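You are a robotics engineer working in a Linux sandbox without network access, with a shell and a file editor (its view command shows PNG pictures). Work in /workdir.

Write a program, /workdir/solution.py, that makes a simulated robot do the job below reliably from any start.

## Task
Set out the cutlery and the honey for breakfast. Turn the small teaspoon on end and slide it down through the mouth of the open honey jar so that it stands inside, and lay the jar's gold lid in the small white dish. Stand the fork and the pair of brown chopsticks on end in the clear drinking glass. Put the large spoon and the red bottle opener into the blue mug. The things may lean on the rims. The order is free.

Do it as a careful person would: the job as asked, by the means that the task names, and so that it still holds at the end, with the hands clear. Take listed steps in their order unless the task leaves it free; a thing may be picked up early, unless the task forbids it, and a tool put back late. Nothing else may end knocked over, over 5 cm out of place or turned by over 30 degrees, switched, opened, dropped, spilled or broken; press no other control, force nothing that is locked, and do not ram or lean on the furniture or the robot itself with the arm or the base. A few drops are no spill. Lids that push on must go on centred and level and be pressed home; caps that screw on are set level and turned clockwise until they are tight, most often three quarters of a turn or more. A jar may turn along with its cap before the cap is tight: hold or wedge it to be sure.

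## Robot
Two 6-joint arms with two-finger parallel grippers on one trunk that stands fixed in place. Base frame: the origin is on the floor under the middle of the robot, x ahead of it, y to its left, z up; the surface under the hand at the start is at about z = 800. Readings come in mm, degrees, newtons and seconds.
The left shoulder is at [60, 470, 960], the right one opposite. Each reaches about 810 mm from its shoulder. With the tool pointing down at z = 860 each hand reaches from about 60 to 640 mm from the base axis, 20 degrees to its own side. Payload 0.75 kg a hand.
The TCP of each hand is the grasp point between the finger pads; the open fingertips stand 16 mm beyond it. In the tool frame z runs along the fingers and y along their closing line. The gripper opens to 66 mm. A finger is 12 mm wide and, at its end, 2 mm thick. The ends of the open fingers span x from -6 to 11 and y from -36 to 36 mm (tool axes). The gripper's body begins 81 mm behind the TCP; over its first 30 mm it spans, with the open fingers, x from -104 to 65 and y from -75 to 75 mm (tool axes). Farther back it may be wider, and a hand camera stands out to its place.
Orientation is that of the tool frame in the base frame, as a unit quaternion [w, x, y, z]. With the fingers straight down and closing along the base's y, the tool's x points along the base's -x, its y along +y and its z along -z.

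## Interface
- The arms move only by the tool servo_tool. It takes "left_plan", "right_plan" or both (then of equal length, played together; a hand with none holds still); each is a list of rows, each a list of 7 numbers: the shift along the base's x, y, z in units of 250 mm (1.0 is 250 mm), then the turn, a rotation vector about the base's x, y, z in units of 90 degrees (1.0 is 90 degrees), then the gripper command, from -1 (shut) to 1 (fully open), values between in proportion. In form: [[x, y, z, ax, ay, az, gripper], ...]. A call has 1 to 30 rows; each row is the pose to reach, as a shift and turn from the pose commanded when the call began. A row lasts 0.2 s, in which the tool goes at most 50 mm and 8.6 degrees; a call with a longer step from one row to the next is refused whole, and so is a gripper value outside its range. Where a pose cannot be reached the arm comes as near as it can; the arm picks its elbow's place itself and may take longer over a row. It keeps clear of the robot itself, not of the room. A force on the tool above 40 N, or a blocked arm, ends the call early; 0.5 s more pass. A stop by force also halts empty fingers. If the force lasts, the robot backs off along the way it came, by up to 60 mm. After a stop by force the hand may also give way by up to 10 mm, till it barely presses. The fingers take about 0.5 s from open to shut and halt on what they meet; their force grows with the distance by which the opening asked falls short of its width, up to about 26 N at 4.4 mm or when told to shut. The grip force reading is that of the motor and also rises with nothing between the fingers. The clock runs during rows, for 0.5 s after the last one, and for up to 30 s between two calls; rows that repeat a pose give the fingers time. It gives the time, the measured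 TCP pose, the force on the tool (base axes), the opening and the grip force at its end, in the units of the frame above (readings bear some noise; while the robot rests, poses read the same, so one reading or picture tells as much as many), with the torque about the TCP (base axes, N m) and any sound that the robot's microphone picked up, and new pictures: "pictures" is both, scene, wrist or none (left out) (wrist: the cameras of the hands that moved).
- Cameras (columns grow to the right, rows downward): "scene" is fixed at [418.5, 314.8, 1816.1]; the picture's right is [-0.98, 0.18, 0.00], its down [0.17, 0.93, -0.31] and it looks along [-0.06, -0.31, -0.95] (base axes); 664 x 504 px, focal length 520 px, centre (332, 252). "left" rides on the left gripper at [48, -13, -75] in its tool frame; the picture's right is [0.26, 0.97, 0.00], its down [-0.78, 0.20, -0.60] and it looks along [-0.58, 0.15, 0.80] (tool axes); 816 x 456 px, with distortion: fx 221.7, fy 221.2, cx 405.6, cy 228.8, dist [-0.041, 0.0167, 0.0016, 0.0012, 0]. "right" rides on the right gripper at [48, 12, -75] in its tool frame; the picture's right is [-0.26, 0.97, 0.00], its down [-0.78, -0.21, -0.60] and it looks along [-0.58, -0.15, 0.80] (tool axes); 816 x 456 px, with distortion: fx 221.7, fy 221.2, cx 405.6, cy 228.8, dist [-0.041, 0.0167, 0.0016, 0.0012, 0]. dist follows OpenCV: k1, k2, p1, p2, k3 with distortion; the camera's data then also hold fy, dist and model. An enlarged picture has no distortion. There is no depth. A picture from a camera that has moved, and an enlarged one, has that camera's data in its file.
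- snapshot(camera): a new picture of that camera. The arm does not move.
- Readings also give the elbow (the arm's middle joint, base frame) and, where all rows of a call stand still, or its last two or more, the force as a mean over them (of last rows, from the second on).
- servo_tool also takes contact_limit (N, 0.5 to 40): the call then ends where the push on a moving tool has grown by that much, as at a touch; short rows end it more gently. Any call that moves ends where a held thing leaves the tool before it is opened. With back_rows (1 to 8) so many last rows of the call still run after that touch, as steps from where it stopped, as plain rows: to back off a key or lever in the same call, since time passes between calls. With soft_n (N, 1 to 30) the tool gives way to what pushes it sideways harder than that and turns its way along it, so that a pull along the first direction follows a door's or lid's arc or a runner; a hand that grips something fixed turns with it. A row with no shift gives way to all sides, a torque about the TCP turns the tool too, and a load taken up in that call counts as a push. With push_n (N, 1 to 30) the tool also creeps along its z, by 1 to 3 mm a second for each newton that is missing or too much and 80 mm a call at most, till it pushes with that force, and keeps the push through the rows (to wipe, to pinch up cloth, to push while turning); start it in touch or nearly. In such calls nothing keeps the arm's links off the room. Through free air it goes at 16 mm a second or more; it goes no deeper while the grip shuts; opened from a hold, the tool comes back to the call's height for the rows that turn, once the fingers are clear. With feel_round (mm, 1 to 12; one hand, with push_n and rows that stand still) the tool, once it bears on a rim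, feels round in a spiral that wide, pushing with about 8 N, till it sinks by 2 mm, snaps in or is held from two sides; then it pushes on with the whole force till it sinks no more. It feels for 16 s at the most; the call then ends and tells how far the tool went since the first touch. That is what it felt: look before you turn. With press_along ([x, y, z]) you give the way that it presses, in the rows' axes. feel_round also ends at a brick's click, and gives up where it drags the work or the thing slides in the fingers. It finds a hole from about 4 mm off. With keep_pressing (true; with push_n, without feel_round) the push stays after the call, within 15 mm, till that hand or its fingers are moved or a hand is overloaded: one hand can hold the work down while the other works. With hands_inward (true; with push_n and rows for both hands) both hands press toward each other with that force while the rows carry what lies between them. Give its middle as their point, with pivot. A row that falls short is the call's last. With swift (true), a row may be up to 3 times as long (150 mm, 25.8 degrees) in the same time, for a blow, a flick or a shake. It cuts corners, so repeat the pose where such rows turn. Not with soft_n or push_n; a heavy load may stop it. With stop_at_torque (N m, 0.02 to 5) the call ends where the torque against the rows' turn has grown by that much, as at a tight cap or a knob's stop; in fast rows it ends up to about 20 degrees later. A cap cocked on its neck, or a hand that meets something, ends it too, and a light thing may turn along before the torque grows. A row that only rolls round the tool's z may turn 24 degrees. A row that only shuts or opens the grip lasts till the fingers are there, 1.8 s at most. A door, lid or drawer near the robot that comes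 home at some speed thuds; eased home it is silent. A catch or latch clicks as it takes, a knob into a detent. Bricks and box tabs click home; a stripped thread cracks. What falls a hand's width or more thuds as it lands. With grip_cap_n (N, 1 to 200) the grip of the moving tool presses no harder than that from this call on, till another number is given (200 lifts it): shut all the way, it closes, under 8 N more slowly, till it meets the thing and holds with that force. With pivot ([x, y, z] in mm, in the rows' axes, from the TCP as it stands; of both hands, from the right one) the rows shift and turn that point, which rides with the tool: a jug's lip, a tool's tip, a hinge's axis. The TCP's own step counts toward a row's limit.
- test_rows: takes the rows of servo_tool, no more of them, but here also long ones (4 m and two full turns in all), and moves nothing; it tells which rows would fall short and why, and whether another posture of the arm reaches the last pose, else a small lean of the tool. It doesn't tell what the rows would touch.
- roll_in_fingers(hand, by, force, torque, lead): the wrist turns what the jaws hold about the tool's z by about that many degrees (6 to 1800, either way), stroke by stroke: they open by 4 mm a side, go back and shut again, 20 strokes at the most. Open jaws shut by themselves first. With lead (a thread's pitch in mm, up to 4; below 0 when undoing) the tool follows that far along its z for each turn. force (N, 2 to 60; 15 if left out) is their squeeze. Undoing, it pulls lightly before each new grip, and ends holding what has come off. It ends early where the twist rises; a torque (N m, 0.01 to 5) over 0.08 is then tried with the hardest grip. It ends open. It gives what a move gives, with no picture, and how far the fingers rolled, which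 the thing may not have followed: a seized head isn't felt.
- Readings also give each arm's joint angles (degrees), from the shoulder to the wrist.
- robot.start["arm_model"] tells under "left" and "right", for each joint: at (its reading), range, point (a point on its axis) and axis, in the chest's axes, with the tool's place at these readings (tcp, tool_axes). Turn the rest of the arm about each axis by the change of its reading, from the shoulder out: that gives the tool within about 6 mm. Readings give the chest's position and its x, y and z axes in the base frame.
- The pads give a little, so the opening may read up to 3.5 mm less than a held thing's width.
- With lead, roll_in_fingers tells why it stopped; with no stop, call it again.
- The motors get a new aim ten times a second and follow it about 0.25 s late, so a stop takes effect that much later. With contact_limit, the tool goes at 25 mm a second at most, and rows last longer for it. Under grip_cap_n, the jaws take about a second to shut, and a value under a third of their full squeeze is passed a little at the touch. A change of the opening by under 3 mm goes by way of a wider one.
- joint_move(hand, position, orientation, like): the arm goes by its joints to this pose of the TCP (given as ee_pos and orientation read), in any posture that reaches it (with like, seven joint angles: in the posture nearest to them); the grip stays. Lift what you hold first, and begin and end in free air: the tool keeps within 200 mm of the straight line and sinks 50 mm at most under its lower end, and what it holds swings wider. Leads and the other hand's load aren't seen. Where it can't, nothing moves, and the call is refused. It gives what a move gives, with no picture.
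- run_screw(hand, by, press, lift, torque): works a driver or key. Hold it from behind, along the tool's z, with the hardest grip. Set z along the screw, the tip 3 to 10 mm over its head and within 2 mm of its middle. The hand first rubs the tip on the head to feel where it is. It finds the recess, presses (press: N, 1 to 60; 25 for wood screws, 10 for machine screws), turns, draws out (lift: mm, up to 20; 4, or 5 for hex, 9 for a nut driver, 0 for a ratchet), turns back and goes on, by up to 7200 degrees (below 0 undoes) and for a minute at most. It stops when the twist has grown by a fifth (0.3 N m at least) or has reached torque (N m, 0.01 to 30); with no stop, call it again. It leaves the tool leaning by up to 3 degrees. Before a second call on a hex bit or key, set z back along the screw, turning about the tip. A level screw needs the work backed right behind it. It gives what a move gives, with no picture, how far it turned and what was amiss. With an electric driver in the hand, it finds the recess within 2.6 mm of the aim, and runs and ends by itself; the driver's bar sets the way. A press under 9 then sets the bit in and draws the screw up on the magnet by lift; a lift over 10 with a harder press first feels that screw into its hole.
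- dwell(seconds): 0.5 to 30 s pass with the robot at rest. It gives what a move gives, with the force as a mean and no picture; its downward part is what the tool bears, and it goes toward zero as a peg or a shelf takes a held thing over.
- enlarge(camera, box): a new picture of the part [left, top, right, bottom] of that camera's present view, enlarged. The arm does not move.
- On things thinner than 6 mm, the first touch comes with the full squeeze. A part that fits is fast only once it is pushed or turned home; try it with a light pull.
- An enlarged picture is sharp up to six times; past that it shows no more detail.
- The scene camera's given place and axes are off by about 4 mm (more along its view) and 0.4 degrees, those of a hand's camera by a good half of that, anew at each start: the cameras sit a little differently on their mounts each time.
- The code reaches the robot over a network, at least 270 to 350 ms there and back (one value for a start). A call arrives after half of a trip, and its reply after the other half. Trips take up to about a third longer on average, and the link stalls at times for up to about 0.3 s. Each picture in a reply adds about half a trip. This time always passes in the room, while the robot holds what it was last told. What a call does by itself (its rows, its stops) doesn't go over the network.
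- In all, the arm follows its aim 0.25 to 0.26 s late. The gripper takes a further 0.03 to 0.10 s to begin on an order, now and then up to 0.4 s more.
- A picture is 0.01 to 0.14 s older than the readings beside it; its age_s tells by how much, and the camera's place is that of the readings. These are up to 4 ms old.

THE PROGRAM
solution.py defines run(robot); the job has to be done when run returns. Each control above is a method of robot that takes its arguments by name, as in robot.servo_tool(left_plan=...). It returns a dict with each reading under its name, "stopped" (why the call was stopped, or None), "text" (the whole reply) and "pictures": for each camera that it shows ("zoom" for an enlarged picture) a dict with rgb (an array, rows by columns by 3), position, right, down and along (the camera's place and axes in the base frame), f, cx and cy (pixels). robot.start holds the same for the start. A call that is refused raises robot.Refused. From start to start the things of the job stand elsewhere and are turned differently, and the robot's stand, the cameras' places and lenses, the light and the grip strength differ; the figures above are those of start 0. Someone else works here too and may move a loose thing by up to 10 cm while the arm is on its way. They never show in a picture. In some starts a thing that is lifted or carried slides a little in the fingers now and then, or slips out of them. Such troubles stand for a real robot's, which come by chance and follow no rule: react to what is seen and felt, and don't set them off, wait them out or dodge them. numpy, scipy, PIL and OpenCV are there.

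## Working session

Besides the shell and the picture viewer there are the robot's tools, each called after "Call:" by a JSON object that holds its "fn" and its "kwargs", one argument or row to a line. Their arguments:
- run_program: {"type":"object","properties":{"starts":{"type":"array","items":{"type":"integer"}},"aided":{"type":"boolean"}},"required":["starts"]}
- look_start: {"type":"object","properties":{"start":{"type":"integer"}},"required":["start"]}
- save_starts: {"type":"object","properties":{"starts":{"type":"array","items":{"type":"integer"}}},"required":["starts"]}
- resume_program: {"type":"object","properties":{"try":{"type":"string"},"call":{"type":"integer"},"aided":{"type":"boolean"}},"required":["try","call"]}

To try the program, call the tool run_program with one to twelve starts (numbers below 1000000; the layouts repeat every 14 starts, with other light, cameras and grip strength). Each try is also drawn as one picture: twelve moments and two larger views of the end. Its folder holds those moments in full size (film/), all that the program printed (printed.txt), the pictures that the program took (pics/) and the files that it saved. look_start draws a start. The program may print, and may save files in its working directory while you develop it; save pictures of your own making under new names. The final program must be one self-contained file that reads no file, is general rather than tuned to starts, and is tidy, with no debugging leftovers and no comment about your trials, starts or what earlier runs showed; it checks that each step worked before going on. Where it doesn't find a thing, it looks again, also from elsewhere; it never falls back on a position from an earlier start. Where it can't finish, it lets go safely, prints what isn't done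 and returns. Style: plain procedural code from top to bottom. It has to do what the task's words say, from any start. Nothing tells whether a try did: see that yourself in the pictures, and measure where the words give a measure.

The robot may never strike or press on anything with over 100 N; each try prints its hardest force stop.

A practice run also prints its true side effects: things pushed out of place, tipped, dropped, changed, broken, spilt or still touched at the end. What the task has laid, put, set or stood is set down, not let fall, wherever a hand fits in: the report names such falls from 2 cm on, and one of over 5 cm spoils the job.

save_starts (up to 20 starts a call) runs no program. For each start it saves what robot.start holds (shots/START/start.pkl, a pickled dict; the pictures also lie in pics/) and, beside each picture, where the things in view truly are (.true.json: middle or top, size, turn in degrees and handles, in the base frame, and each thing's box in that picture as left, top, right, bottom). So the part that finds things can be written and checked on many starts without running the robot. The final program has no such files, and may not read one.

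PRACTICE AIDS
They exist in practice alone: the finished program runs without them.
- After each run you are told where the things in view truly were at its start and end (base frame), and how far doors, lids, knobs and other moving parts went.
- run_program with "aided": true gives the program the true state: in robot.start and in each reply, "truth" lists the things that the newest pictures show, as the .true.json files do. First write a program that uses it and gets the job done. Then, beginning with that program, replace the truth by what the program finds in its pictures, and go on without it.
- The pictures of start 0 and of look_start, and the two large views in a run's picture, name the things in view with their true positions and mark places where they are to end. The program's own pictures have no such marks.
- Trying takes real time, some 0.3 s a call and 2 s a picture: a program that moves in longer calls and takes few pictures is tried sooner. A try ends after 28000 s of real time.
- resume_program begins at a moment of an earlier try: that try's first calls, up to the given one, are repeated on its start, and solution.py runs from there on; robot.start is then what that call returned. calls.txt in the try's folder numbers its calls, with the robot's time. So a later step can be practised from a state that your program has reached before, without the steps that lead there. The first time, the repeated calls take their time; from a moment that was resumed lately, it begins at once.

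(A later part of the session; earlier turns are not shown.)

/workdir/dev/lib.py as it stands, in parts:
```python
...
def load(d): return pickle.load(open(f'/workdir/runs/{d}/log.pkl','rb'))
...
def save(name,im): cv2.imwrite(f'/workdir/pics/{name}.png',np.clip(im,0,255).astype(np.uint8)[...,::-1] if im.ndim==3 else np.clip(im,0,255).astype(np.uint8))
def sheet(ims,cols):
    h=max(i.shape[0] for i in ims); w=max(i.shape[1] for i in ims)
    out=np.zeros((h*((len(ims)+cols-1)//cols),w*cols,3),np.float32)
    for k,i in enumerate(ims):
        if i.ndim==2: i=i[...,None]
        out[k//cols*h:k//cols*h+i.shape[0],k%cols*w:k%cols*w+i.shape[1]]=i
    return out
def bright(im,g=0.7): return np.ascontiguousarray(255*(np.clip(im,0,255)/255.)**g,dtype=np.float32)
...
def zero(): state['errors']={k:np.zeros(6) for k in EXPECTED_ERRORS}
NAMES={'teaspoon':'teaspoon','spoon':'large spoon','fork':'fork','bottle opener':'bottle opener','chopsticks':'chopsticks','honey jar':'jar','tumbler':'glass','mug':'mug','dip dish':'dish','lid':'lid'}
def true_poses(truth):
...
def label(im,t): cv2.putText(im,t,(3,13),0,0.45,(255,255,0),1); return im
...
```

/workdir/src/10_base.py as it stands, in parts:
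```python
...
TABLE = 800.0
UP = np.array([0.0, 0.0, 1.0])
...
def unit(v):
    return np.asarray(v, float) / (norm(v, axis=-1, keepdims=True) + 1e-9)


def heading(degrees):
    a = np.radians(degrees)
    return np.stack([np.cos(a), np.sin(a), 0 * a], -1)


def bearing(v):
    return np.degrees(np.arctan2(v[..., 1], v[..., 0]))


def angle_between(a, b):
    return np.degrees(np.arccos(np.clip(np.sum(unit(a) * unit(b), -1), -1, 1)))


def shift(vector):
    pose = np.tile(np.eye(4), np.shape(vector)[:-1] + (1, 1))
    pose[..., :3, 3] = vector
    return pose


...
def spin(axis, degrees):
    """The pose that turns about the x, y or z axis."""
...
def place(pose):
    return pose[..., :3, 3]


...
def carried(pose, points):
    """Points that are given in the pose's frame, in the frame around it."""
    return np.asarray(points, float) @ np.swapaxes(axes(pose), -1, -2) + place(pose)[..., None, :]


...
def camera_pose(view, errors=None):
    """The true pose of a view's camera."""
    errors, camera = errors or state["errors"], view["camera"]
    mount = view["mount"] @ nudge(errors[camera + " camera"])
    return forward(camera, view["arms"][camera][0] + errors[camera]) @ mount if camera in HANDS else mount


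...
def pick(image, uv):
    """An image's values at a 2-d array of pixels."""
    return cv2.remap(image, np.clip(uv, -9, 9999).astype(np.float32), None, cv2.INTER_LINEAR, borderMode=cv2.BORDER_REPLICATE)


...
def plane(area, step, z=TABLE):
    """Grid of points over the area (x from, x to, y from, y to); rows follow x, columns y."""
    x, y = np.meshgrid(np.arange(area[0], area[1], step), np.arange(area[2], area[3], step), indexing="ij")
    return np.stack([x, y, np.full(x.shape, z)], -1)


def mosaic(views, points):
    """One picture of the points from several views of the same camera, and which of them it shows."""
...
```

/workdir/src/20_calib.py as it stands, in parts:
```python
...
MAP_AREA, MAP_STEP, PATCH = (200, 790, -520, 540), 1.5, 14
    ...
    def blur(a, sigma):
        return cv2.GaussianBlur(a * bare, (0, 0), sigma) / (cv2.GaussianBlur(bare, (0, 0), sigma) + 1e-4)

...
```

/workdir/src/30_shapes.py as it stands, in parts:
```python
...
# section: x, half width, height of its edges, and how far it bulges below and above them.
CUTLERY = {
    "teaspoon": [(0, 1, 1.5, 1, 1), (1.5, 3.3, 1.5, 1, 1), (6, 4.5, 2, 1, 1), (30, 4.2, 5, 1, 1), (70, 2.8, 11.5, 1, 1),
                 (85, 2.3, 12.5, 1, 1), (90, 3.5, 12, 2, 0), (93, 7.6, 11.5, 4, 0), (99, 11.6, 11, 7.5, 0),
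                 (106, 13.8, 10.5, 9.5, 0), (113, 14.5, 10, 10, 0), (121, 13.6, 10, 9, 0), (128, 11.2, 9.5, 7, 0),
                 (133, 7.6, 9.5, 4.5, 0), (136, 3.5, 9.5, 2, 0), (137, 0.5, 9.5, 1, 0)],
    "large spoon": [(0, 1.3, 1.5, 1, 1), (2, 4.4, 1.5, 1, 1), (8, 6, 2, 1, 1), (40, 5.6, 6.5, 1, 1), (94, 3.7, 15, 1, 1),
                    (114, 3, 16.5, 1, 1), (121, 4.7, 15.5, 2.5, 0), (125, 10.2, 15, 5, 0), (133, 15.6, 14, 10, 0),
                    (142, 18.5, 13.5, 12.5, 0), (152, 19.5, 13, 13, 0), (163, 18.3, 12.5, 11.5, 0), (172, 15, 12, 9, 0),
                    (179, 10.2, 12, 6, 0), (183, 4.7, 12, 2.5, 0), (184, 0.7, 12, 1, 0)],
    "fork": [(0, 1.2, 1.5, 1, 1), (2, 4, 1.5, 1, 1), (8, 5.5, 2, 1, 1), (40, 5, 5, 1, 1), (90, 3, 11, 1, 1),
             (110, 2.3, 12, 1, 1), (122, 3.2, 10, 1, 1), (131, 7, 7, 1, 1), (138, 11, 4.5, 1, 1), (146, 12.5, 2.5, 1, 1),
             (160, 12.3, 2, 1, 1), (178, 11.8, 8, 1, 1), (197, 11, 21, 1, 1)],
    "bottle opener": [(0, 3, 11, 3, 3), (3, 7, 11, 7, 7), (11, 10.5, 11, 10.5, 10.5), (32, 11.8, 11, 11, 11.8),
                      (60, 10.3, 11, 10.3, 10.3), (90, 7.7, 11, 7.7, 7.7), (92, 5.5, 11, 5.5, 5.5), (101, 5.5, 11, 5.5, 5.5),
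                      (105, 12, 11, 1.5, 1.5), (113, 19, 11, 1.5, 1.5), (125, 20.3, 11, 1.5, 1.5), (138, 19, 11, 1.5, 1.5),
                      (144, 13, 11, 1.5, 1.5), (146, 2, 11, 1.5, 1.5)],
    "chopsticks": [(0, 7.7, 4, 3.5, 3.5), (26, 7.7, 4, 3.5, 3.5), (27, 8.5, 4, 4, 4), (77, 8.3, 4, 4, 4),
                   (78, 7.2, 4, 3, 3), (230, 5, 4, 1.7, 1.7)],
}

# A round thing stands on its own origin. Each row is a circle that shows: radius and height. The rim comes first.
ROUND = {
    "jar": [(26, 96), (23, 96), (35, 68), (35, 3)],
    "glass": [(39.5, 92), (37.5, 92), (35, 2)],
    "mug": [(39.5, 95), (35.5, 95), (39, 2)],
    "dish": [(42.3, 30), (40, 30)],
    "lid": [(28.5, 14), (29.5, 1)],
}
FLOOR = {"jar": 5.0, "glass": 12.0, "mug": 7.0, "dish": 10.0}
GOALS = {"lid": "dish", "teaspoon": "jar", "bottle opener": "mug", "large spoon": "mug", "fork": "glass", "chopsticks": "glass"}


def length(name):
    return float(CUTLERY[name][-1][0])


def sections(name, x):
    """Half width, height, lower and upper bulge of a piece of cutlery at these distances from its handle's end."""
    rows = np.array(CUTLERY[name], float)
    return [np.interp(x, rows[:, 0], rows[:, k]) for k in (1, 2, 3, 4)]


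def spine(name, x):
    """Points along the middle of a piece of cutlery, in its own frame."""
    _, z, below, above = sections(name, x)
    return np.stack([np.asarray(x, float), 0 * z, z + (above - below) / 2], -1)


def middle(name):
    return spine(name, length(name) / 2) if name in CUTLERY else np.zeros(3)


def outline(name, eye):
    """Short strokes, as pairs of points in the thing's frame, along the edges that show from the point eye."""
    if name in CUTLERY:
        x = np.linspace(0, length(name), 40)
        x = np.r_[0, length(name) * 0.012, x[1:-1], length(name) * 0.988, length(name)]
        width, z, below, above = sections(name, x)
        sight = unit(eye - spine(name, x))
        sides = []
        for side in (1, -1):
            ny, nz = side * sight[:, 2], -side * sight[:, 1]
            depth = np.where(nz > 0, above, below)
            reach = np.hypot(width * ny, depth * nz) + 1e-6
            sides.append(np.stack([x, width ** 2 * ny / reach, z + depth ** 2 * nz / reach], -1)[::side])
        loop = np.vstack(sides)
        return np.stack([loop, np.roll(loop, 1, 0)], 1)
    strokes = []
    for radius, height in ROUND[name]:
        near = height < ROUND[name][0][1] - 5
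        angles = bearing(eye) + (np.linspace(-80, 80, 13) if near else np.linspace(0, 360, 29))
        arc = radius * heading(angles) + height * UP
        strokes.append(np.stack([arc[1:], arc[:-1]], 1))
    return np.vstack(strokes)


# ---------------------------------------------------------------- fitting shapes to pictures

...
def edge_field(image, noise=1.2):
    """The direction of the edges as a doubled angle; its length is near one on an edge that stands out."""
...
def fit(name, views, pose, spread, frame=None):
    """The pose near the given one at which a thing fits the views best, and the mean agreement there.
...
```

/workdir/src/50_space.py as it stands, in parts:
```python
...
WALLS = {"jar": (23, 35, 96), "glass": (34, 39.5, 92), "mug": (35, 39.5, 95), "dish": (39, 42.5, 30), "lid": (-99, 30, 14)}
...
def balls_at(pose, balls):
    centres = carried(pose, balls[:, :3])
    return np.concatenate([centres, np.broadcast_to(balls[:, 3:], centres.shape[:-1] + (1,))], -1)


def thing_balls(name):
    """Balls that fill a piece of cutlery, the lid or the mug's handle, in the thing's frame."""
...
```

```bash
cd /workdir; python3 - <<'EOF'
s=open('src/30_shapes.py').read()
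a=s.index('CUTLERY = {'); b=s.index('FLOOR = {')
s=s[:a]+'''CUTLERY = {
    "teaspoon": [(0, 1.5, 1.5, 1, 1), (1.5, 3.5, 1.5, 1, 1), (5, 4.8, 1.8, 1, 1), (20, 4.7, 3.5, 1, 1), (45, 3.9, 7, 1, 1),
                 (75, 2.9, 11.5, 1, 1), (88, 2.4, 12.5, 1, 1), (94, 3.3, 12, 2, 0), (98, 8.3, 11.5, 4.5, 0),
                 (105, 12.3, 11, 8, 0), (110, 14, 10.5, 9.5, 0), (116, 14.5, 10, 10, 0), (123, 13.6, 10, 9, 0),
                 (130, 11, 9.5, 7, 0), (135, 8, 9.5, 4.5, 0), (140, 3, 9.5, 1, 0)],
    "large spoon": [(0, 2, 1.5, 1, 1), (2, 4.6, 1.5, 1, 1), (7, 6.4, 1.8, 1, 1), (20, 6.4, 3.3, 1, 1), (60, 5.3, 8.8, 1, 1),
                    (100, 3.9, 15, 1, 1), (119, 3.2, 16.5, 1, 1), (128, 4, 15.5, 2.5, 0), (134, 11, 15, 6, 0),
                    (140, 15.5, 14, 10, 0), (149, 19, 13.5, 12.5, 0), (157, 20, 13, 13, 0), (167, 19, 12.5, 11.5, 0),
                    (177, 15.5, 12, 9, 0), (185, 10.5, 12, 6, 0), (190, 4, 12, 1, 0)],
    "fork": [(0, 1.5, 1.5, 1, 1), (2, 4.2, 1.5, 1, 1), (7, 5.8, 2, 1, 1), (40, 5.2, 5, 1, 1), (90, 3.2, 11, 1, 1),
             (108, 2.5, 12, 1, 1), (117, 3.3, 10.7, 1, 1), (125, 6.5, 8, 1, 1), (135, 10.5, 5, 1, 1), (146, 12.5, 2.5, 1, 1),
             (162, 12.3, 2, 1, 1), (178, 11.8, 8, 1, 1), (195.5, 11, 21, 1, 1)],
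    "bottle opener": [(0, 6, 11, 6, 6), (8, 10.3, 11, 10.3, 10.3), (30, 11.8, 11, 11, 11.8), (57, 10.3, 11, 10.3, 10.3),
                      (89, 7.7, 11, 7.7, 7.7), (90, 5.5, 11, 5.5, 5.5), (98, 5.5, 11, 5.5, 5.5), (101, 11, 11, 1.5, 1.5),
                      (106, 18, 11, 1.5, 1.5), (112, 21, 11, 1.5, 1.5), (136, 20.8, 11, 1.5, 1.5),
                      (140.5, 16, 11, 1.5, 1.5), (142, 10, 11, 1.5, 1.5)],
    "chopsticks": [(0, 7.3, 4, 3.5, 3.5), (25.5, 7.3, 4, 3.5, 3.5), (26, 8.8, 4, 4, 4), (76, 8.8, 4, 4, 4),
                   (77, 6.8, 4, 3, 3), (230.5, 5, 4, 1.7, 1.7)],
}
# Edges inside a piece's outline, each from one (x, y) to another: tines, the opener's hole, the paper band.
MARKS = {"fork": [(152, y, 192, y) for y in (-8.8, -4.8, -1.8, 1.8, 4.8, 8.8)],
         "bottle opener": [(116, -14, 131, -14), (116, 14, 131, 14), (134, -11, 134, 11)],
         "chopsticks": [(26, -7, 26, 7), (76, -7, 76, 7)]}

# A round thing stands on its own origin. Each row is a circle: radius, height, and how far round it shows to
# either side of the viewer. FLANKS gives the outer wall, as radius and height at its foot and at its top.
ROUND = {"jar": [(26.5, 95, 180), (22.5, 95, 180), (31, 82, 80), (35, 65, 110), (35.5, 5, 80)],
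         "glass": [(39.3, 92, 180), (37.5, 92, 180), (34.5, 4, 80), (26, 10, 180)],
         "mug": [(39.5, 95, 180), (35.5, 95, 180), (38, 2, 80)],
         "dish": [(42.5, 30, 180), (23.5, 10, 180)],
         "lid": [(28.7, 14, 180), (29.5, 1, 80)]}
FLANKS = {"jar": (35.5, 8, 35.5, 64), "glass": (34.5, 4, 39.5, 90), "mug": (39, 4, 39.5, 93)}
'''+s[b:]
a=s.index('def outline('); b=s.index('# ---------------------------------------------------------------- fitting')
s=s[:a]+'''def strokes_along(points):
    return np.stack([points[1:], points[:-1]], 1)


def outline(name, eye):
    """Short strokes, as pairs of points in the thing's frame, along the edges that show from the point eye."""
    if name in ROUND:
        lines = [radius * heading(bearing(eye) + np.linspace(-arc, arc, arc // 7 + 2)) + height * UP
                 for radius, height, arc in ROUND[name]]
        if name in FLANKS and norm(eye[:2]) > 100:
            foot, low, top, high = FLANKS[name]
            edge = np.degrees(np.arccos(top / norm(eye[:2])))
            lines += [np.linspace(foot * out + low * UP, top * out + high * UP, 7)
                      for out in heading(bearing(eye) + np.array([edge, -edge]))]
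        return np.vstack([strokes_along(line) for line in lines])
    rows = np.array(CUTLERY[name], float)
    rows = np.vstack([rows[0] * [1, 0, 1, 0, 0], rows, rows[-1] * [1, 0, 1, 0, 0]])
    way = np.r_[0, np.cumsum(norm(np.diff(rows[:, :2], axis=0) * [1, 1.5], axis=1))]
    x, width, z, below, above = (np.interp(np.linspace(0, way[-1], 42), way, column) for column in rows.T)
    sight = unit(eye - spine(name, x))
    lines = []
    for side in (1, -1):
        ny, nz = side * sight[:, 2], -side * sight[:, 1]
        depth = np.where(nz > 0, above, below)
        reach = np.hypot(width * ny, depth * nz) + 1e-6
        lines.append(np.stack([x, width ** 2 * ny / reach, z + depth ** 2 * nz / reach], -1))
    for mark in MARKS.get(name, ()):
        points = np.linspace(mark[:2], mark[2:], 4)
        _, z, _, above = sections(name, points[:, 0])
        lines.append(np.c_[points, z + np.sign(eye[2]) * above])
    return np.vstack([strokes_along(line) for line in lines])


'''+s[b:]
open('src/30_shapes.py','w').write(s)
EOF
cat > src/40_find.py <<'EOF'
# ---------------------------------------------------------------- finding the things

CELL = 2.0
CONVINCING = {"jar": 0.17, "glass": 0.14}


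def top_view(views, area):
    """Edges and colours of an area of the counter, from views that were taken from one place."""
    colours, seen = mosaic(views, plane(area, CELL / 2))
    field = edge_field(colours, 1.0) * cv2.erode(seen.astype(np.uint8), np.ones((7, 7), np.uint8))[..., None]
    return {"views": views, "area": area, "eye": place(camera_pose(views[0])), "colours": cv2.blur(colours, (3, 3)),
            "field": cv2.GaussianBlur(field, (0, 0), 1.6)}


def top_pixels(top, points):
    """The pixels of a top view at which points above the counter appear."""
    eye = top["eye"]
    spots = eye[:2] + (points[..., :2] - eye[:2]) * (eye[2] - TABLE) / (eye[2] - points[..., 2:])
    return ((spots - [top["area"][0], top["area"][2]]) / (CELL / 2))[..., ::-1]


def hues(colours):
    """Which of the colours are gold, red, blue and white."""
    r, g, b = np.moveaxis(colours + 8, -1, 0)
    return {"gold": (r > 1.35 * b) & (g > 1.2 * b) & (r > 0.95 * g) & (r > 40), "red": (r > 1.5 * g) & (r > 1.5 * b),
            "blue": (b > 1.45 * r) & (b > 1.1 * g), "white": np.minimum(np.minimum(r, g), b) > 95}


def colour_share(name, top, pose):
    """How much of a thing at this pose has its telltale colour; one for a thing that has none."""
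    ring = heading(np.arange(0, 360, 15))
    near = heading(bearing(top["eye"] - place(pose)) - bearing(pose[:3, 0]) + np.linspace(-60, 60, 9))
    hue, points = {"lid": ("gold", np.vstack([r * ring + 14 * UP for r in (10, 18, 25)])),
                   "dish": ("white", np.vstack([r * ring + 30 * UP for r in (15, 28, 36)])),
                   "mug": ("blue", np.vstack([39 * near + z * UP for z in (15, 35, 55)])),
                   "bottle opener": ("red", spine("bottle opener", np.linspace(8, 84, 20)))}.get(name, (None, None))
    return float(hues(pick(top["colours"], top_pixels(top, carried(pose, points))[None]))[hue].mean()) if hue else 1.0


def candidates(name, top, count):
    """The poses on the counter at which a thing's outline best meets the edges of a top view."""
    strokes = outline(name, 1e5 * UP)
    spots = strokes.mean(1) - middle(name) * [1, 1, 0]
    slopes = bearing(strokes[:, 0] - strokes[:, 1])
    levels = np.rint(spots[:, 2] / 3).astype(int) if name in CUTLERY else spots[:, 2] / 3
    grid = plane(top["area"], CELL)
    rows, columns = grid.shape[:2]
    pad = int(norm(spots[:, :2], axis=1).max() / CELL) + 2
    layers = {}

    def layer(level, slope):
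        if (level, slope) not in layers:
            field = pick(top["field"], top_pixels(top, grid + 3 * level * UP))
            along = field @ np.float32([-np.cos(np.radians(30 * slope)), np.sin(np.radians(30 * slope))])
            layers[level, slope] = np.pad(along, pad)
        return layers[level, slope]

    best, best_yaw = np.full((rows, columns), -99, np.float32), np.zeros((rows, columns))
    for yaw in range(0, 360, 3) if name in CUTLERY else [0]:
        total = np.zeros((rows, columns), np.float32)
        cells = np.rint(carried(spin("z", yaw), spots)[:, :2] / CELL).astype(int) + pad
        for (i, j), level, slope in zip(cells, levels, np.rint((slopes + yaw) / 15).astype(int) % 12):
            total += layer(level, slope)[i:i + rows, j:j + columns]
        best_yaw[total > best] = yaw
        best = np.maximum(best, total)
    peaks = np.argwhere(best >= cv2.dilate(best, np.ones((9, 9))))
    peaks = peaks[np.argsort(-best[tuple(peaks.T)])[:60]]
    poses = [shift(grid[i, j]) @ spin("z", best_yaw[i, j]) @ shift(-middle(name) * [1, 1, 0]) for i, j in peaks]
    return [(pose, best[i, j] / len(spots)) for pose, (i, j) in zip(poses, peaks)][:count]
EOF
cat > dev/t23.py <<'EOF'
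exec(open('/workdir/dev/lib.py').read())
zero(); D=pickle.load(open('dev/tiles.pkl','rb'))
for k,(tiles,T,F) in enumerate(D):
    t=time.time(); top=top_view(tiles,MAP_AREA); t1=time.time()-t; out=[]
    for n in T:
        C=candidates(n,top,60); m=carried(T[n],[middle(n)])[0]
        d=[norm(carried(p,[middle(n)])[0]-m)+(angle_between(p[:3,0],T[n][:3,0]) if n in CUTLERY else 0) for p,s in C]
        r=[i for i,x in enumerate(d) if x<14]
        others=[s for (p,s),x in zip(C,d) if x>30 and colour_share(n,top,p)>0.3]
        out.append('%s %s %.2f/%.2f%s'%(n[:4],r[:1],C[r[0]][1] if r else 0,max(others,default=0),' c%.1f'%colour_share(n,top,T[n]) if n in('lid','dish','mug','bottle opener') else ''))
    print(k,'%.1f %.1f'%(t1,time.time()-t),*sorted(out))
    if k in (3,8): save('top%d'%k,np.rot90(bright(top['colours']),2))
EOF
OMP_NUM_THREADS=1 python3 dev/t23.py
```

```text
0 1.3 17.6 bott [0] 0.40/0.22 c0.9 chop [0] 0.29/0.28 dish [0] 0.39/0.36 c0.9 fork [0] 0.32/0.32 glas [2] 0.21/0.33 jar [1] 0.26/0.29 larg [] 0.00/0.27 lid [0] 0.54/0.00 c0.9 mug [0] 0.44/0.00 c0.6 teas [] 0.00/0.36
1 1.4 17.7 bott [0] 0.42/0.19 c1.0 chop [0] 0.45/0.34 dish [0] 0.41/0.36 c1.0 fork [0] 0.33/0.31 glas [2] 0.21/0.42 jar [1] 0.27/0.30 larg [0] 0.44/0.28 lid [0] 0.46/0.00 c0.9 mug [0] 0.45/0.00 c0.7 teas [0] 0.35/0.33
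2 1.4 17.4 bott [0] 0.41/0.21 c0.8 chop [0] 0.41/0.28 dish [0] 0.39/0.35 c1.0 fork [0] 0.42/0.31 glas [4] 0.18/0.39 jar [2] 0.23/0.33 larg [0] 0.38/0.30 lid [0] 0.54/0.00 c0.9 mug [0] 0.44/0.00 c0.8 teas [0] 0.43/0.37
3 1.1 18.8 bott [0] 0.35/0.21 c0.8 chop [0] 0.44/0.32 dish [0] 0.40/0.29 c1.0 fork [0] 0.37/0.32 glas [2] 0.22/0.37 jar [2] 0.26/0.30 larg [0] 0.34/0.28 lid [0] 0.49/0.00 c0.9 mug [0] 0.51/0.14 c0.3 teas [5] 0.27/0.36
4 1.5 19.1 bott [] 0.00/0.21 c0.9 chop [3] 0.30/0.31 dish [] 0.00/0.31 c0.9 fork [] 0.00/0.32 glas [2] 0.30/0.41 jar [] 0.00/0.28 larg [0] 0.32/0.29 lid [] 0.00/0.00 c0.8 mug [0] 0.48/0.10 c0.5 teas [] 0.00/0.31
5 1.5 19.4 bott [0] 0.35/0.19 c1.0 chop [0] 0.37/0.30 dish [0] 0.37/0.34 c1.0 fork [0] 0.40/0.30 glas [2] 0.29/0.45 jar [1] 0.31/0.32 larg [0] 0.48/0.27 lid [0] 0.55/0.00 c0.9 mug [0] 0.46/0.00 c0.1 teas [3] 0.30/0.37
6 1.4 18.5 bott [0] 0.37/0.19 c1.0 chop [0] 0.42/0.33 dish [0] 0.39/0.37 c1.0 fork [0] 0.37/0.32 glas [2] 0.21/0.42 jar [0] 0.31/0.29 larg [0] 0.39/0.30 lid [0] 0.48/0.00 c0.9 mug [0] 0.48/0.11 c0.7 teas [0] 0.43/0.34
7 1.4 18.6 bott [0] 0.34/0.19 c0.9 chop [0] 0.38/0.30 dish [0] 0.41/0.32 c0.9 fork [0] 0.35/0.31 glas [2] 0.21/0.43 jar [1] 0.27/0.29 larg [0] 0.40/0.26 lid [0] 0.50/0.15 c0.9 mug [0] 0.48/0.00 c0.8 teas [0] 0.42/0.33
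8 1.4 18.4 bott [0] 0.45/0.22 c0.9 chop [0] 0.37/0.34 dish [0] 0.40/0.33 c0.9 fork [3] 0.28/0.31 glas [3] 0.22/0.37 jar [1] 0.26/0.28 larg [0] 0.42/0.28 lid [0] 0.51/0.00 c0.7 mug [0] 0.46/0.00 c0.6 teas [] 0.00/0.35
9 1.5 19.4 bott [0] 0.34/0.17 c1.0 chop [0] 0.40/0.32 dish [0] 0.38/0.32 c0.9 fork [0] 0.34/0.31 glas [2] 0.28/0.42 jar [0] 0.34/0.31 larg [0] 0.41/0.29 lid [0] 0.50/0.00 c0.9 mug [0] 0.47/0.00 c0.0 teas [2] 0.30/0.31
10 1.6 20.4 bott [0] 0.34/0.18 c1.0 chop [0] 0.38/0.30 dish [0] 0.40/0.38 c0.9 fork [0] 0.35/0.31 glas [3] 0.20/0.42 jar [0] 0.32/0.30 larg [0] 0.32/0.30 lid [0] 0.50/0.00 c0.9 mug [0] 0.49/0.00 c0.0 teas [5] 0.30/0.34
11 1.6 18.4 bott [0] 0.38/0.20 c0.8 chop [0] 0.43/0.31 dish [1] 0.39/0.39 c1.0 fork [0] 0.38/0.31 glas [2] 0.23/0.45 jar [1] 0.28/0.31 larg [0] 0.41/0.29 lid [0] 0.51/0.00 c1.0 mug [0] 0.46/0.00 c0.7 teas [11] 0.25/0.36
12 1.4 18.8 bott [0] 0.36/0.18 c0.9 chop [0] 0.42/0.33 dish [0] 0.39/0.37 c1.0 fork [0] 0.40/0.31 glas [2] 0.23/0.42 jar [1] 0.27/0.30 larg [0] 0.38/0.27 lid [0] 0.50/0.00 c1.0 mug [0] 0.45/0.10 c0.8 teas [0] 0.37/0.36
13 1.6 18.7 bott [0] 0.36/0.22 c0.9 chop [] 0.00/0.28 dish [0] 0.39/0.33 c0.9 fork [0] 0.36/0.32 glas [2] 0.27/0.38 jar [1] 0.27/0.29 larg [0] 0.36/0.27 lid [0] 0.46/0.00 c0.8 mug [0] 0.46/0.00 c0.7 teas [0] 0.40/0.32
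```

View /workdir/pics/top8.png

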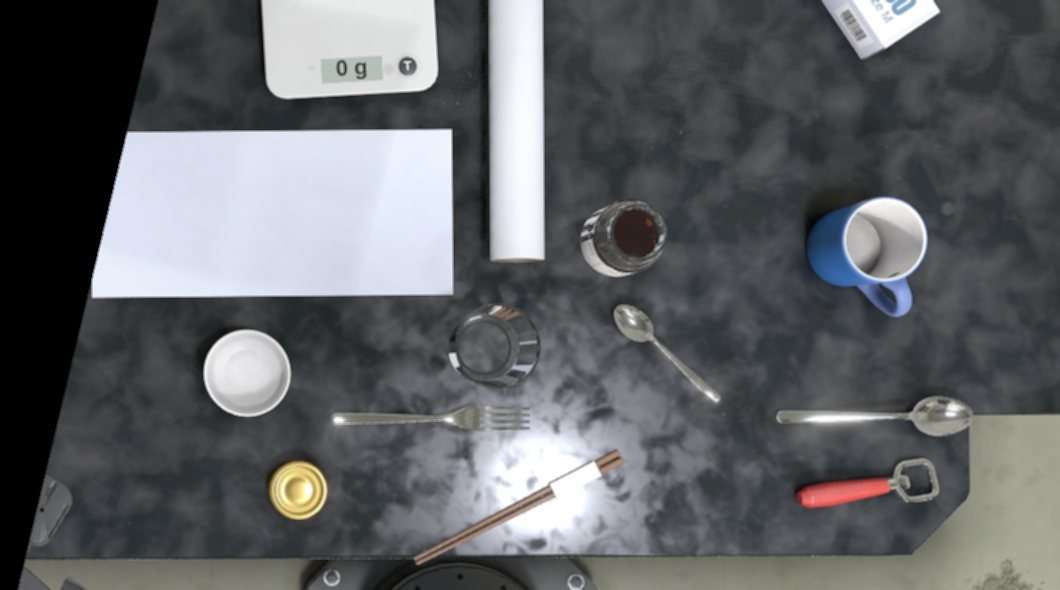

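```bash
cd /workdir; cat > dev/t24.py <<'EOF'
exec(open('/workdir/dev/lib.py').read())
zero(); D=pickle.load(open('dev/tiles.pkl','rb'))
for k,(tiles,T,F) in enumerate(D):
    off=np.array([carried(F[n],[middle(n)])[0]-carried(T[n],[middle(n)])[0] for n in T])
    print(k,np.median(off,0)[:2],np.abs(off).max(0)[:2], [n for n,o in zip(T,off) if norm(o)>10])
ims=[]
for k,(tiles,T,F) in enumerate(D):
    p=place(T['mug']); im,_=mosaic(tiles,plane((p[0]-90,p[0]+90,p[1]-100,p[1]+80),1.0,TABLE+45)); ims.append(label(np.rot90(bright(im),2).copy(),str(k)))
    print(k, np.percentile(im.reshape(-1,3),[50,95],axis=0).round().tolist())
for k,(tiles,T,F) in enumerate(D):
    p=place(T['glass']); im,_=mosaic(tiles,plane((p[0]-90,p[0]+90,p[1]-100,p[1]+80),1.0,TABLE+45)); ims.append(label(np.rot90(bright(im),2).copy(),str(k)))
save('a',sheet(ims,7))
EOF
OMP_NUM_THREADS=1 python3 dev/t24.py
```

```text
0 [ 7.4 -6.1] [ 9.1 11.2] ['jar', 'glass', 'bottle opener', 'mug']
1 [-3.  -5.2] [ 4.7 10.2] ['large spoon']
2 [ 3.4 -4.9] [5.5 6.4] []
3 [ 2.4 -4.6] [3.6 8.7] []
4 [ 5.1 12.9] [ 6.1 15.6] ['teaspoon', 'jar', 'fork', 'glass', 'chopsticks', 'bottle opener', 'mug', 'large spoon', 'lid', 'dish']
5 [-1.5 -6.7] [2.1 7.4] []
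6 [-0.7 -4.5] [2.7 7.5] []
7 [2.5 8.7] [ 4.7 11.1] ['jar', 'lid']
8 [-7.7 -8.9] [10.1 14.8] ['fork', 'glass', 'chopsticks', 'bottle opener', 'mug', 'large spoon', 'lid', 'dish', 'jar']
9 [ 3.7 -8.9] [ 4.6 13.4] ['mug', 'large spoon']
10 [ 2.9 -6.6] [ 5.1 10.1] ['large spoon']
11 [3.5 0. ] [5.6 5. ] []
12 [3.6 2.5] [8.4 3.7] []
13 [12.   0.2] [13.   2.9] ['teaspoon', 'fork', 'glass', 'chopsticks', 'bottle opener', 'large spoon', 'lid', 'dish']
0 [[35.0, 39.0, 43.0], [188.0, 183.0, 196.0]]
1 [[39.0, 40.0, 41.0], [137.0, 131.0, 131.0]]
2 [[32.0, 38.0, 42.0], [189.0, 193.0, 198.0]]
3 [[38.0, 39.0, 39.0], [134.0, 129.0, 125.0]]
4 [[39.0, 41.0, 45.0], [156.0, 153.0, 154.0]]
5 [[41.0, 43.0, 47.0], [151.0, 148.0, 151.0]]
6 [[47.0, 52.0, 62.0], [178.0, 190.0, 218.0]]
7 [[40.0, 41.0, 42.0], [163.0, 153.0, 154.0]]
8 [[35.0, 40.0, 44.0], [168.0, 167.0, 201.0]]
9 [[34.0, 37.0, 42.0], [139.0, 141.0, 153.0]]
10 [[32.0, 32.0, 33.0], [126.0, 116.0, 116.0]]
11 [[30.0, 34.0, 38.0], [131.0, 134.0, 148.0]]
12 [[37.0, 39.0, 41.0], [156.0, 150.0, 159.0]]
13 [[32.0, 34.0, 36.0], [134.0, 129.0, 139.0]]
```

View /workdir/pics/a.png

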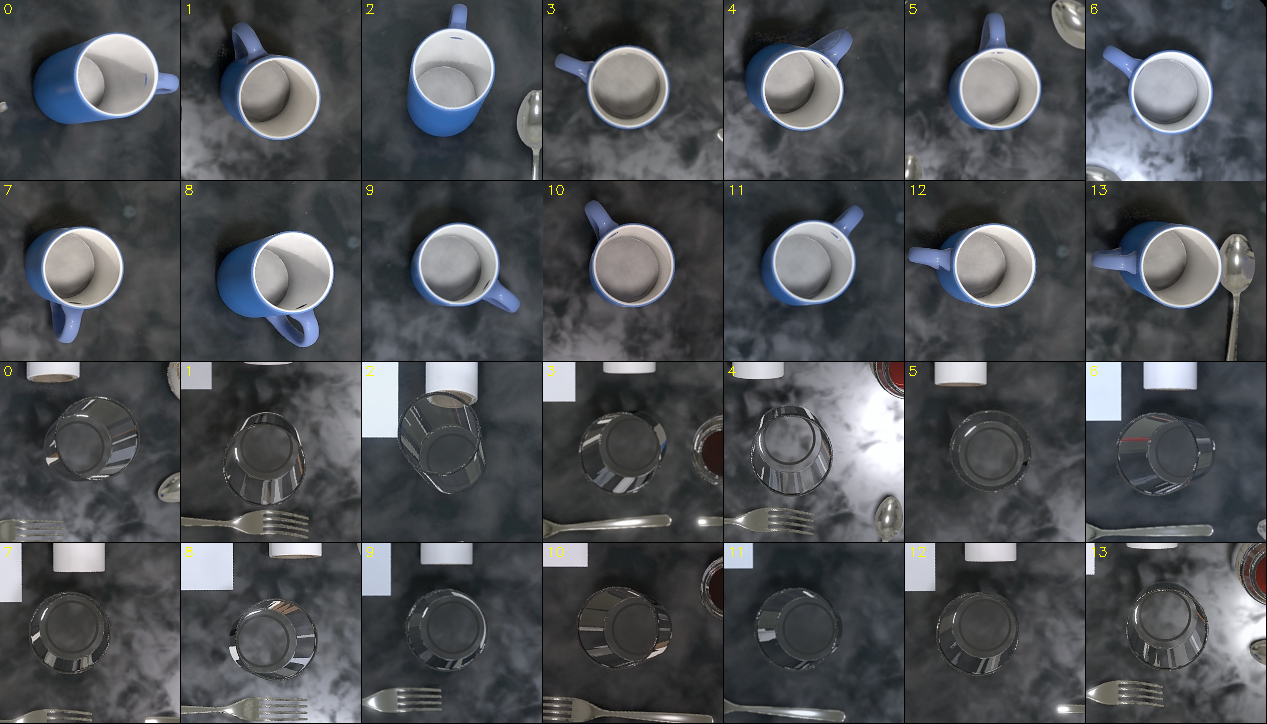

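```bash
cd /workdir; cat > src/40_find.py <<'EOF'
# ---------------------------------------------------------------- finding the things

CELL = 2.0
# The things in the order in which they are sought, each with the least agreement that counts as seeing it.
CONVINCING = {"lid": 0.25, "mug": 0.22, "dish": 0.25, "bottle opener": 0.22, "jar": 0.14, "glass": 0.13,
              "chopsticks": 0.24, "large spoon": 0.24, "fork": 0.24, "teaspoon": 0.24}


def top_view(views, area):
    """Edges and colours of an area of the counter, from views that were taken from one place."""
    colours, seen = mosaic(views, plane(area, CELL / 2))
    field = edge_field(colours, 1.0) * cv2.erode(seen.astype(np.uint8), np.ones((7, 7), np.uint8))[..., None]
    return {"views": views, "area": area, "eye": place(camera_pose(views[0])), "colours": cv2.blur(colours, (3, 3)),
            "field": cv2.GaussianBlur(field, (0, 0), 1.4)}


def top_pixels(top, points):
    """The pixels of a top view at which points above the counter appear."""
    eye = top["eye"]
    spots = eye[:2] + (points[..., :2] - eye[:2]) * (eye[2] - TABLE) / (eye[2] - points[..., 2:])
    return ((spots - [top["area"][0], top["area"][2]]) / (CELL / 2))[..., ::-1]


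def telltale(name, top, pose):
    """Whether a thing at this pose has its own colour, and the pose, with the mug's handle turned to where it is blue."""
    rings = np.vstack([radius * heading(np.arange(0, 360, 15)) for radius in (14, 20, 25)])
    spots = {"lid": rings + 14 * UP, "dish": rings + 20 * UP, "bottle opener": spine("bottle opener", np.arange(8, 85, 4)),
             "mug": [(x, y, z) for x, z in ((71, 42), (71, 54), (68, 65), (62, 73), (54, 77)) for y in (-3, 0, 3)]}
    if name not in spots:
        return True, pose
    poses = pose @ spin("z", np.arange(0, 360, 3) if name == "mug" else [0])
    r, g, b = np.moveaxis(pick(top["colours"], top_pixels(top, carried(poses, spots[name]))) + 8, -1, 0)
    share = {"lid": (r > 1.2 * b) & (g > 1.1 * b), "dish": (r > 90) & (g > 90) & (b > 90),
             "bottle opener": (r > 1.3 * g) & (r > 1.3 * b), "mug": (b > 1.3 * r) & (b > g + 14)}[name].mean(-1)
    return share.max() > 0.4, poses[share.argmax()]


def candidates(name, top):
    """The poses on the counter at which a thing's outline best meets the edges of a top view, the best first."""
    strokes = outline(name, 1e5 * UP)
    weights = np.ones(len(strokes))
    if name in CUTLERY:
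        # An edge that runs on beyond the ends belongs to something else.
        beyond = [[(x, y, 3), (x + 1, y, 3)] for y in (-4, 4) for d in (10, 18, 26, 34) for x in (-d, length(name) + d)]
        strokes, weights = np.vstack([strokes, beyond]), np.r_[weights, np.full(len(beyond), -2.0)]
    centre = middle(name) * [1, 1, 0]
    spots, slopes = strokes.mean(1) - centre, bearing(strokes[:, 0] - strokes[:, 1])
    heights = 4 * np.rint(spots[:, 2] / 4) if name in CUTLERY else np.rint(spots[:, 2] / 2) * 2
    grid = plane(top["area"], CELL)
    rows, columns = grid.shape[:2]
    pad = int(norm(spots[:, :2], axis=1).max() / CELL) + 2
    fields = {z: pick(top["field"], top_pixels(top, grid + z * UP)) for z in set(heights)}
    layers = {(z, k): np.pad(field @ np.float32(heading(30 * k)[:2] * [-1, 1]), pad) for z, field in fields.items() for k in range(12)}

    best, best_yaw = np.full((rows, columns), -99, np.float32), np.zeros((rows, columns))
    for yaw in range(0, 360, 3) if name in CUTLERY else [0]:
        total = np.zeros((rows, columns), np.float32)
        cells = np.rint(carried(spin("z", yaw), spots)[:, :2] / CELL).astype(int) + pad
        for (i, j), z, k, weight in zip(cells, heights, np.rint((slopes + yaw) / 15).astype(int) % 12, weights):
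            cv2.scaleAdd(layers[z, k][i:i + rows, j:j + columns], weight, total, total)
        best_yaw[total > best] = yaw
        best = np.maximum(best, total)
    peaks = np.argwhere((best >= cv2.dilate(best, np.ones((9, 9)))) & (best > 0.5 * best.max()))
    return [(shift(grid[i, j]) @ spin("z", best_yaw[i, j]) @ shift(-centre), best[i, j] / np.sum(weights > 0))
            for i, j in peaks[np.argsort(-best[tuple(peaks.T)])[:40]]]


def body(name, pose):
    """Balls that fill a thing at this pose."""
    if name in FLOOR:
        _, radius, height = WALLS[name]
        return np.array([np.r_[place(pose) + z * UP, radius] for z in np.linspace(10, height - 20, 4)])
    return balls_at(pose, thing_balls(name))


def explained(name, pose, top, others):
    """Whether most of what would be a thing at this pose is, in the top view, one of the other things."""
    mine = top_pixels(top, body(name, pose)[:, :3])
    covered = np.zeros(len(mine), bool)
    for other, where in others.items():
        balls = body(other, where)
        covered |= np.any(cdist(mine, top_pixels(top, balls[:, :3])) * CELL / 2 < balls[:, 3] + 6, 1)
    return covered.mean() > 0.45


def lying_spread(name, size):
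    return [size, size, 0, 0, 0, size / 2 if name in CUTLERY else 0]


def find(name, top, others):
    """The pose of a thing that lies or stands on the counter and its agreement with the top view's pictures, or None."""
    found = []
    for pose, rough in candidates(name, top):
        if len(found) == 4 or found and rough < 0.72 * found[0][2]:
            break
        if telltale(name, top, pose)[0] and not explained(name, pose, top, others):
            found.append(fit(name, top["views"], pose, lying_spread(name, 3)) + (rough,))
    pose, score, _ = max(found, key=lambda entry: entry[1], default=(None, 0, 0))
    note(name, [(round(f[1], 2), round(float(f[2]), 2)) for f in found])  # DEV
    return (telltale(name, top, pose)[1], score) if score > CONVINCING[name] else None
EOF
cat > dev/t23.py <<'EOF'
exec(open('/workdir/dev/lib.py').read())
zero(); D=pickle.load(open('dev/tiles.pkl','rb'))
N=[]
def note(*a): N.append(a)
for k,(tiles,T,F) in enumerate(D):
    if len(sys.argv)>1 and k%2!=int(sys.argv[1]): continue
    t=time.time(); top=top_view(tiles,MAP_AREA); out=[]; found={}
    off=np.median([carried(F[n],[middle(n)])[0]-carried(T[n],[middle(n)])[0] for n in T],0)
    for n in CONVINCING:
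        r=find(n,top,found); sc=sorted([f[0] for f in N[-1][1]])[::-1]+[0,0]
        if r:
            found[n]=p=r[0]; d=norm(carried(p,[middle(n)])[0]-carried(T[n],[middle(n)])[0]-off); a=angle_between(p[:3,0],T[n][:3,0]) if n in CUTLERY or n=='mug' else 0
        out.append('%s %.2f/%.2f%s'%(n[:4],sc[0],sc[1],' MISSING' if not r else ' OFF(%d,%d)'%(d,a) if d>7 or a>(12 if n=='mug' else 3) else ''))
    print(k,'%.0fs'%(time.time()-t),*out)
    for v in tiles: v.pop('field',0)
EOF
export OMP_NUM_THREADS=1; python3 dev/t23.py 0 > /tmp/a & python3 dev/t23.py 1 > /tmp/b; wait; cat /tmp/a /tmp/b | sort -n
```

```text
0 17s lid 0.61/0.00 mug 0.54/0.00 dish 0.55/0.00 bott 0.54/0.00 jar 0.35/0.33 glas 0.31/0.17 chop 0.45/0.40 larg 0.60/0.00 fork 0.50/0.27 teas 0.63/0.00
1 14s lid 0.53/0.00 mug 0.41/0.00 dish 0.56/0.00 bott 0.48/0.00 jar 0.26/0.00 glas 0.28/0.00 chop 0.60/0.00 larg 0.58/0.30 fork 0.49/0.00 teas 0.45/0.00
2 14s lid 0.60/0.00 mug 0.58/0.00 dish 0.57/0.00 bott 0.51/0.00 jar 0.27/0.00 glas 0.00/0.00 MISSING chop 0.69/0.00 larg 0.58/0.39 fork 0.57/0.00 teas 0.67/0.00
3 19s lid 0.54/0.00 mug 0.56/0.00 dish 0.56/0.00 bott 0.44/0.00 jar 0.29/0.00 glas 0.25/0.00 chop 0.66/0.00 larg 0.59/0.36 fork 0.47/0.31 teas 0.38/0.25
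4 18s lid 0.53/0.00 mug 0.56/0.00 dish 0.57/0.00 bott 0.45/0.00 jar 0.31/0.00 glas 0.38/0.00 chop 0.56/0.39 larg 0.52/0.34 fork 0.50/0.23 teas 0.36/0.00
5 16s lid 0.57/0.00 mug 0.56/0.00 dish 0.56/0.00 bott 0.42/0.00 jar 0.38/0.31 glas 0.33/0.00 chop 0.51/0.38 larg 0.69/0.00 fork 0.50/0.00 teas 0.48/0.00
6 19s lid 0.59/0.00 mug 0.52/0.00 dish 0.57/0.00 bott 0.42/0.00 jar 0.30/0.00 glas 0.30/0.00 chop 0.66/0.42 larg 0.51/0.00 fork 0.55/0.30 teas 0.61/0.00
7 16s lid 0.51/0.00 mug 0.56/0.00 dish 0.62/0.00 bott 0.45/0.00 jar 0.31/0.00 glas 0.22/0.00 chop 0.55/0.46 larg 0.64/0.00 fork 0.54/0.34 teas 0.59/0.00
8 17s lid 0.51/0.00 mug 0.53/0.00 dish 0.62/0.00 bott 0.51/0.00 jar 0.31/0.28 glas 0.28/0.19 chop 0.56/0.37 larg 0.60/0.00 fork 0.42/0.28 teas 0.62/0.00
9 19s lid 0.56/0.00 mug 0.55/0.00 dish 0.57/0.00 bott 0.42/0.00 jar 0.25/0.00 glas 0.31/0.00 chop 0.64/0.42 larg 0.53/0.00 fork 0.49/0.30 teas 0.46/0.28
10 17s lid 0.59/0.00 mug 0.53/0.00 dish 0.55/0.00 bott 0.49/0.00 jar 0.25/0.00 glas 0.00/0.00 MISSING chop 0.65/0.36 larg 0.48/0.31 fork 0.54/0.00 teas 0.44/0.31
11 20s lid 0.56/0.00 mug 0.56/0.00 dish 0.54/0.00 bott 0.52/0.00 jar 0.32/0.00 glas 0.25/0.00 chop 0.64/0.46 larg 0.58/0.24 fork 0.51/0.31 teas 0.43/0.30
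12 17s lid 0.55/0.00 mug 0.43/0.00 dish 0.57/0.00 bott 0.44/0.00 jar 0.34/0.00 glas 0.24/0.00 chop 0.58/0.47 larg 0.53/0.27 fork 0.53/0.00 teas 0.54/0.00
13 18s lid 0.46/0.00 mug 0.50/0.00 dish 0.56/0.00 bott 0.44/0.00 jar 0.30/0.23 glas 0.31/0.00 chop 0.49/0.32 larg 0.53/0.00 fork 0.57/0.00 teas 0.52/0.00
```

```bash
cd /workdir; sed -i 's/ & (best > 0.5 \* best.max()))/ \& (best > 0))/' src/40_find.py; cat > dev/t25.py <<'EOF'
exec(open('/workdir/dev/lib.py').read())
zero(); D=pickle.load(open('dev/tiles.pkl','rb')); ims=[]
for k,(tiles,T,F) in enumerate(D):
    top=top_view(tiles,MAP_AREA); out=[]
    for n in('jar','glass'):
        for m in ('jar','glass'):
            out.append('%s on %s %.2f'%(n,m,fit(n,tiles,F[m],[7,7,0,0,0,0])[1]))
    for m in('jar','glass'):
        pts=np.vstack([r*heading(np.arange(0,360,30)) for r in (4,9,14)])+88*UP
        c=pick(top['colours'],top_pixels(top,carried(F[m],pts))[None])[0]; out.append(np.median(c,0).round())
    print(k,*out,np.median(top['colours'][60:400,200:800].reshape(-1,3),0).round())
    p=place(T['jar']); im,_=mosaic(tiles,plane((p[0]-60,p[0]+60,p[1]-70,p[1]+50),0.7,TABLE+45)); ims.append(label(np.rot90(bright(im),2).copy(),str(k)))
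    for v in tiles: v.pop('field',0)
save('a',sheet(ims,7))
EOF
OMP_NUM_THREADS=1 python3 dev/t25.py
```

```text
0 jar on jar 0.35 jar on glass 0.12 glass on jar 0.19 glass on glass 0.31 [23. 15. 13.] [47. 47. 48.] [44. 45. 46.]
1 jar on jar 0.26 jar on glass 0.15 glass on jar 0.17 glass on glass 0.28 [40. 10.  8.] [35. 35. 34.] [41. 40. 41.]
2 jar on jar 0.27 jar on glass 0.13 glass on jar 0.14 glass on glass 0.20 [20. 11. 10.] [35. 38. 39.] [36. 40. 43.]
3 jar on jar 0.29 jar on glass 0.15 glass on jar 0.19 glass on glass 0.25 [18.  8.  6.] [34. 34. 33.] [47. 46. 45.]
4 jar on jar 0.32 jar on glass 0.20 glass on jar 0.20 glass on glass 0.38 [57. 14. 11.] [82. 83. 88.] [47. 47. 49.]
5 jar on jar 0.38 jar on glass 0.32 glass on jar 0.25 glass on glass 0.32 [17.  9.  8.] [47. 47. 48.] [47. 48. 49.]
6 jar on jar 0.30 jar on glass 0.13 glass on jar 0.20 glass on glass 0.30 [20. 13. 14.] [39. 43. 48.] [41. 46. 53.]
7 jar on jar 0.31 jar on glass 0.21 glass on jar 0.20 glass on glass 0.22 [39. 11.  8.] [38. 37. 36.] [49. 48. 48.]
8 jar on jar 0.31 jar on glass 0.16 glass on jar 0.18 glass on glass 0.28 [22. 14. 13.] [54. 55. 58.] [49. 52. 55.]
9 jar on jar 0.25 jar on glass 0.20 glass on jar 0.23 glass on glass 0.30 [14.  7.  7.] [31. 34. 36.] [41. 44. 47.]
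10 jar on jar 0.29 jar on glass 0.12 glass on jar 0.17 glass on glass 0.25 [12.  6.  5.] [30. 28. 28.] [38. 35. 34.]
11 jar on jar 0.32 jar on glass 0.15 glass on jar 0.24 glass on glass 0.26 [15.  8.  8.] [28. 31. 33.] [33. 36. 39.]
12 jar on jar 0.34 jar on glass 0.17 glass on jar 0.24 glass on glass 0.24 [16.  9.  7.] [38. 38. 38.] [43. 44. 45.]
13 jar on jar 0.31 jar on glass 0.20 glass on jar 0.16 glass on glass 0.31 [52. 13. 10.] [60. 60. 61.] [41. 41. 41.]
```

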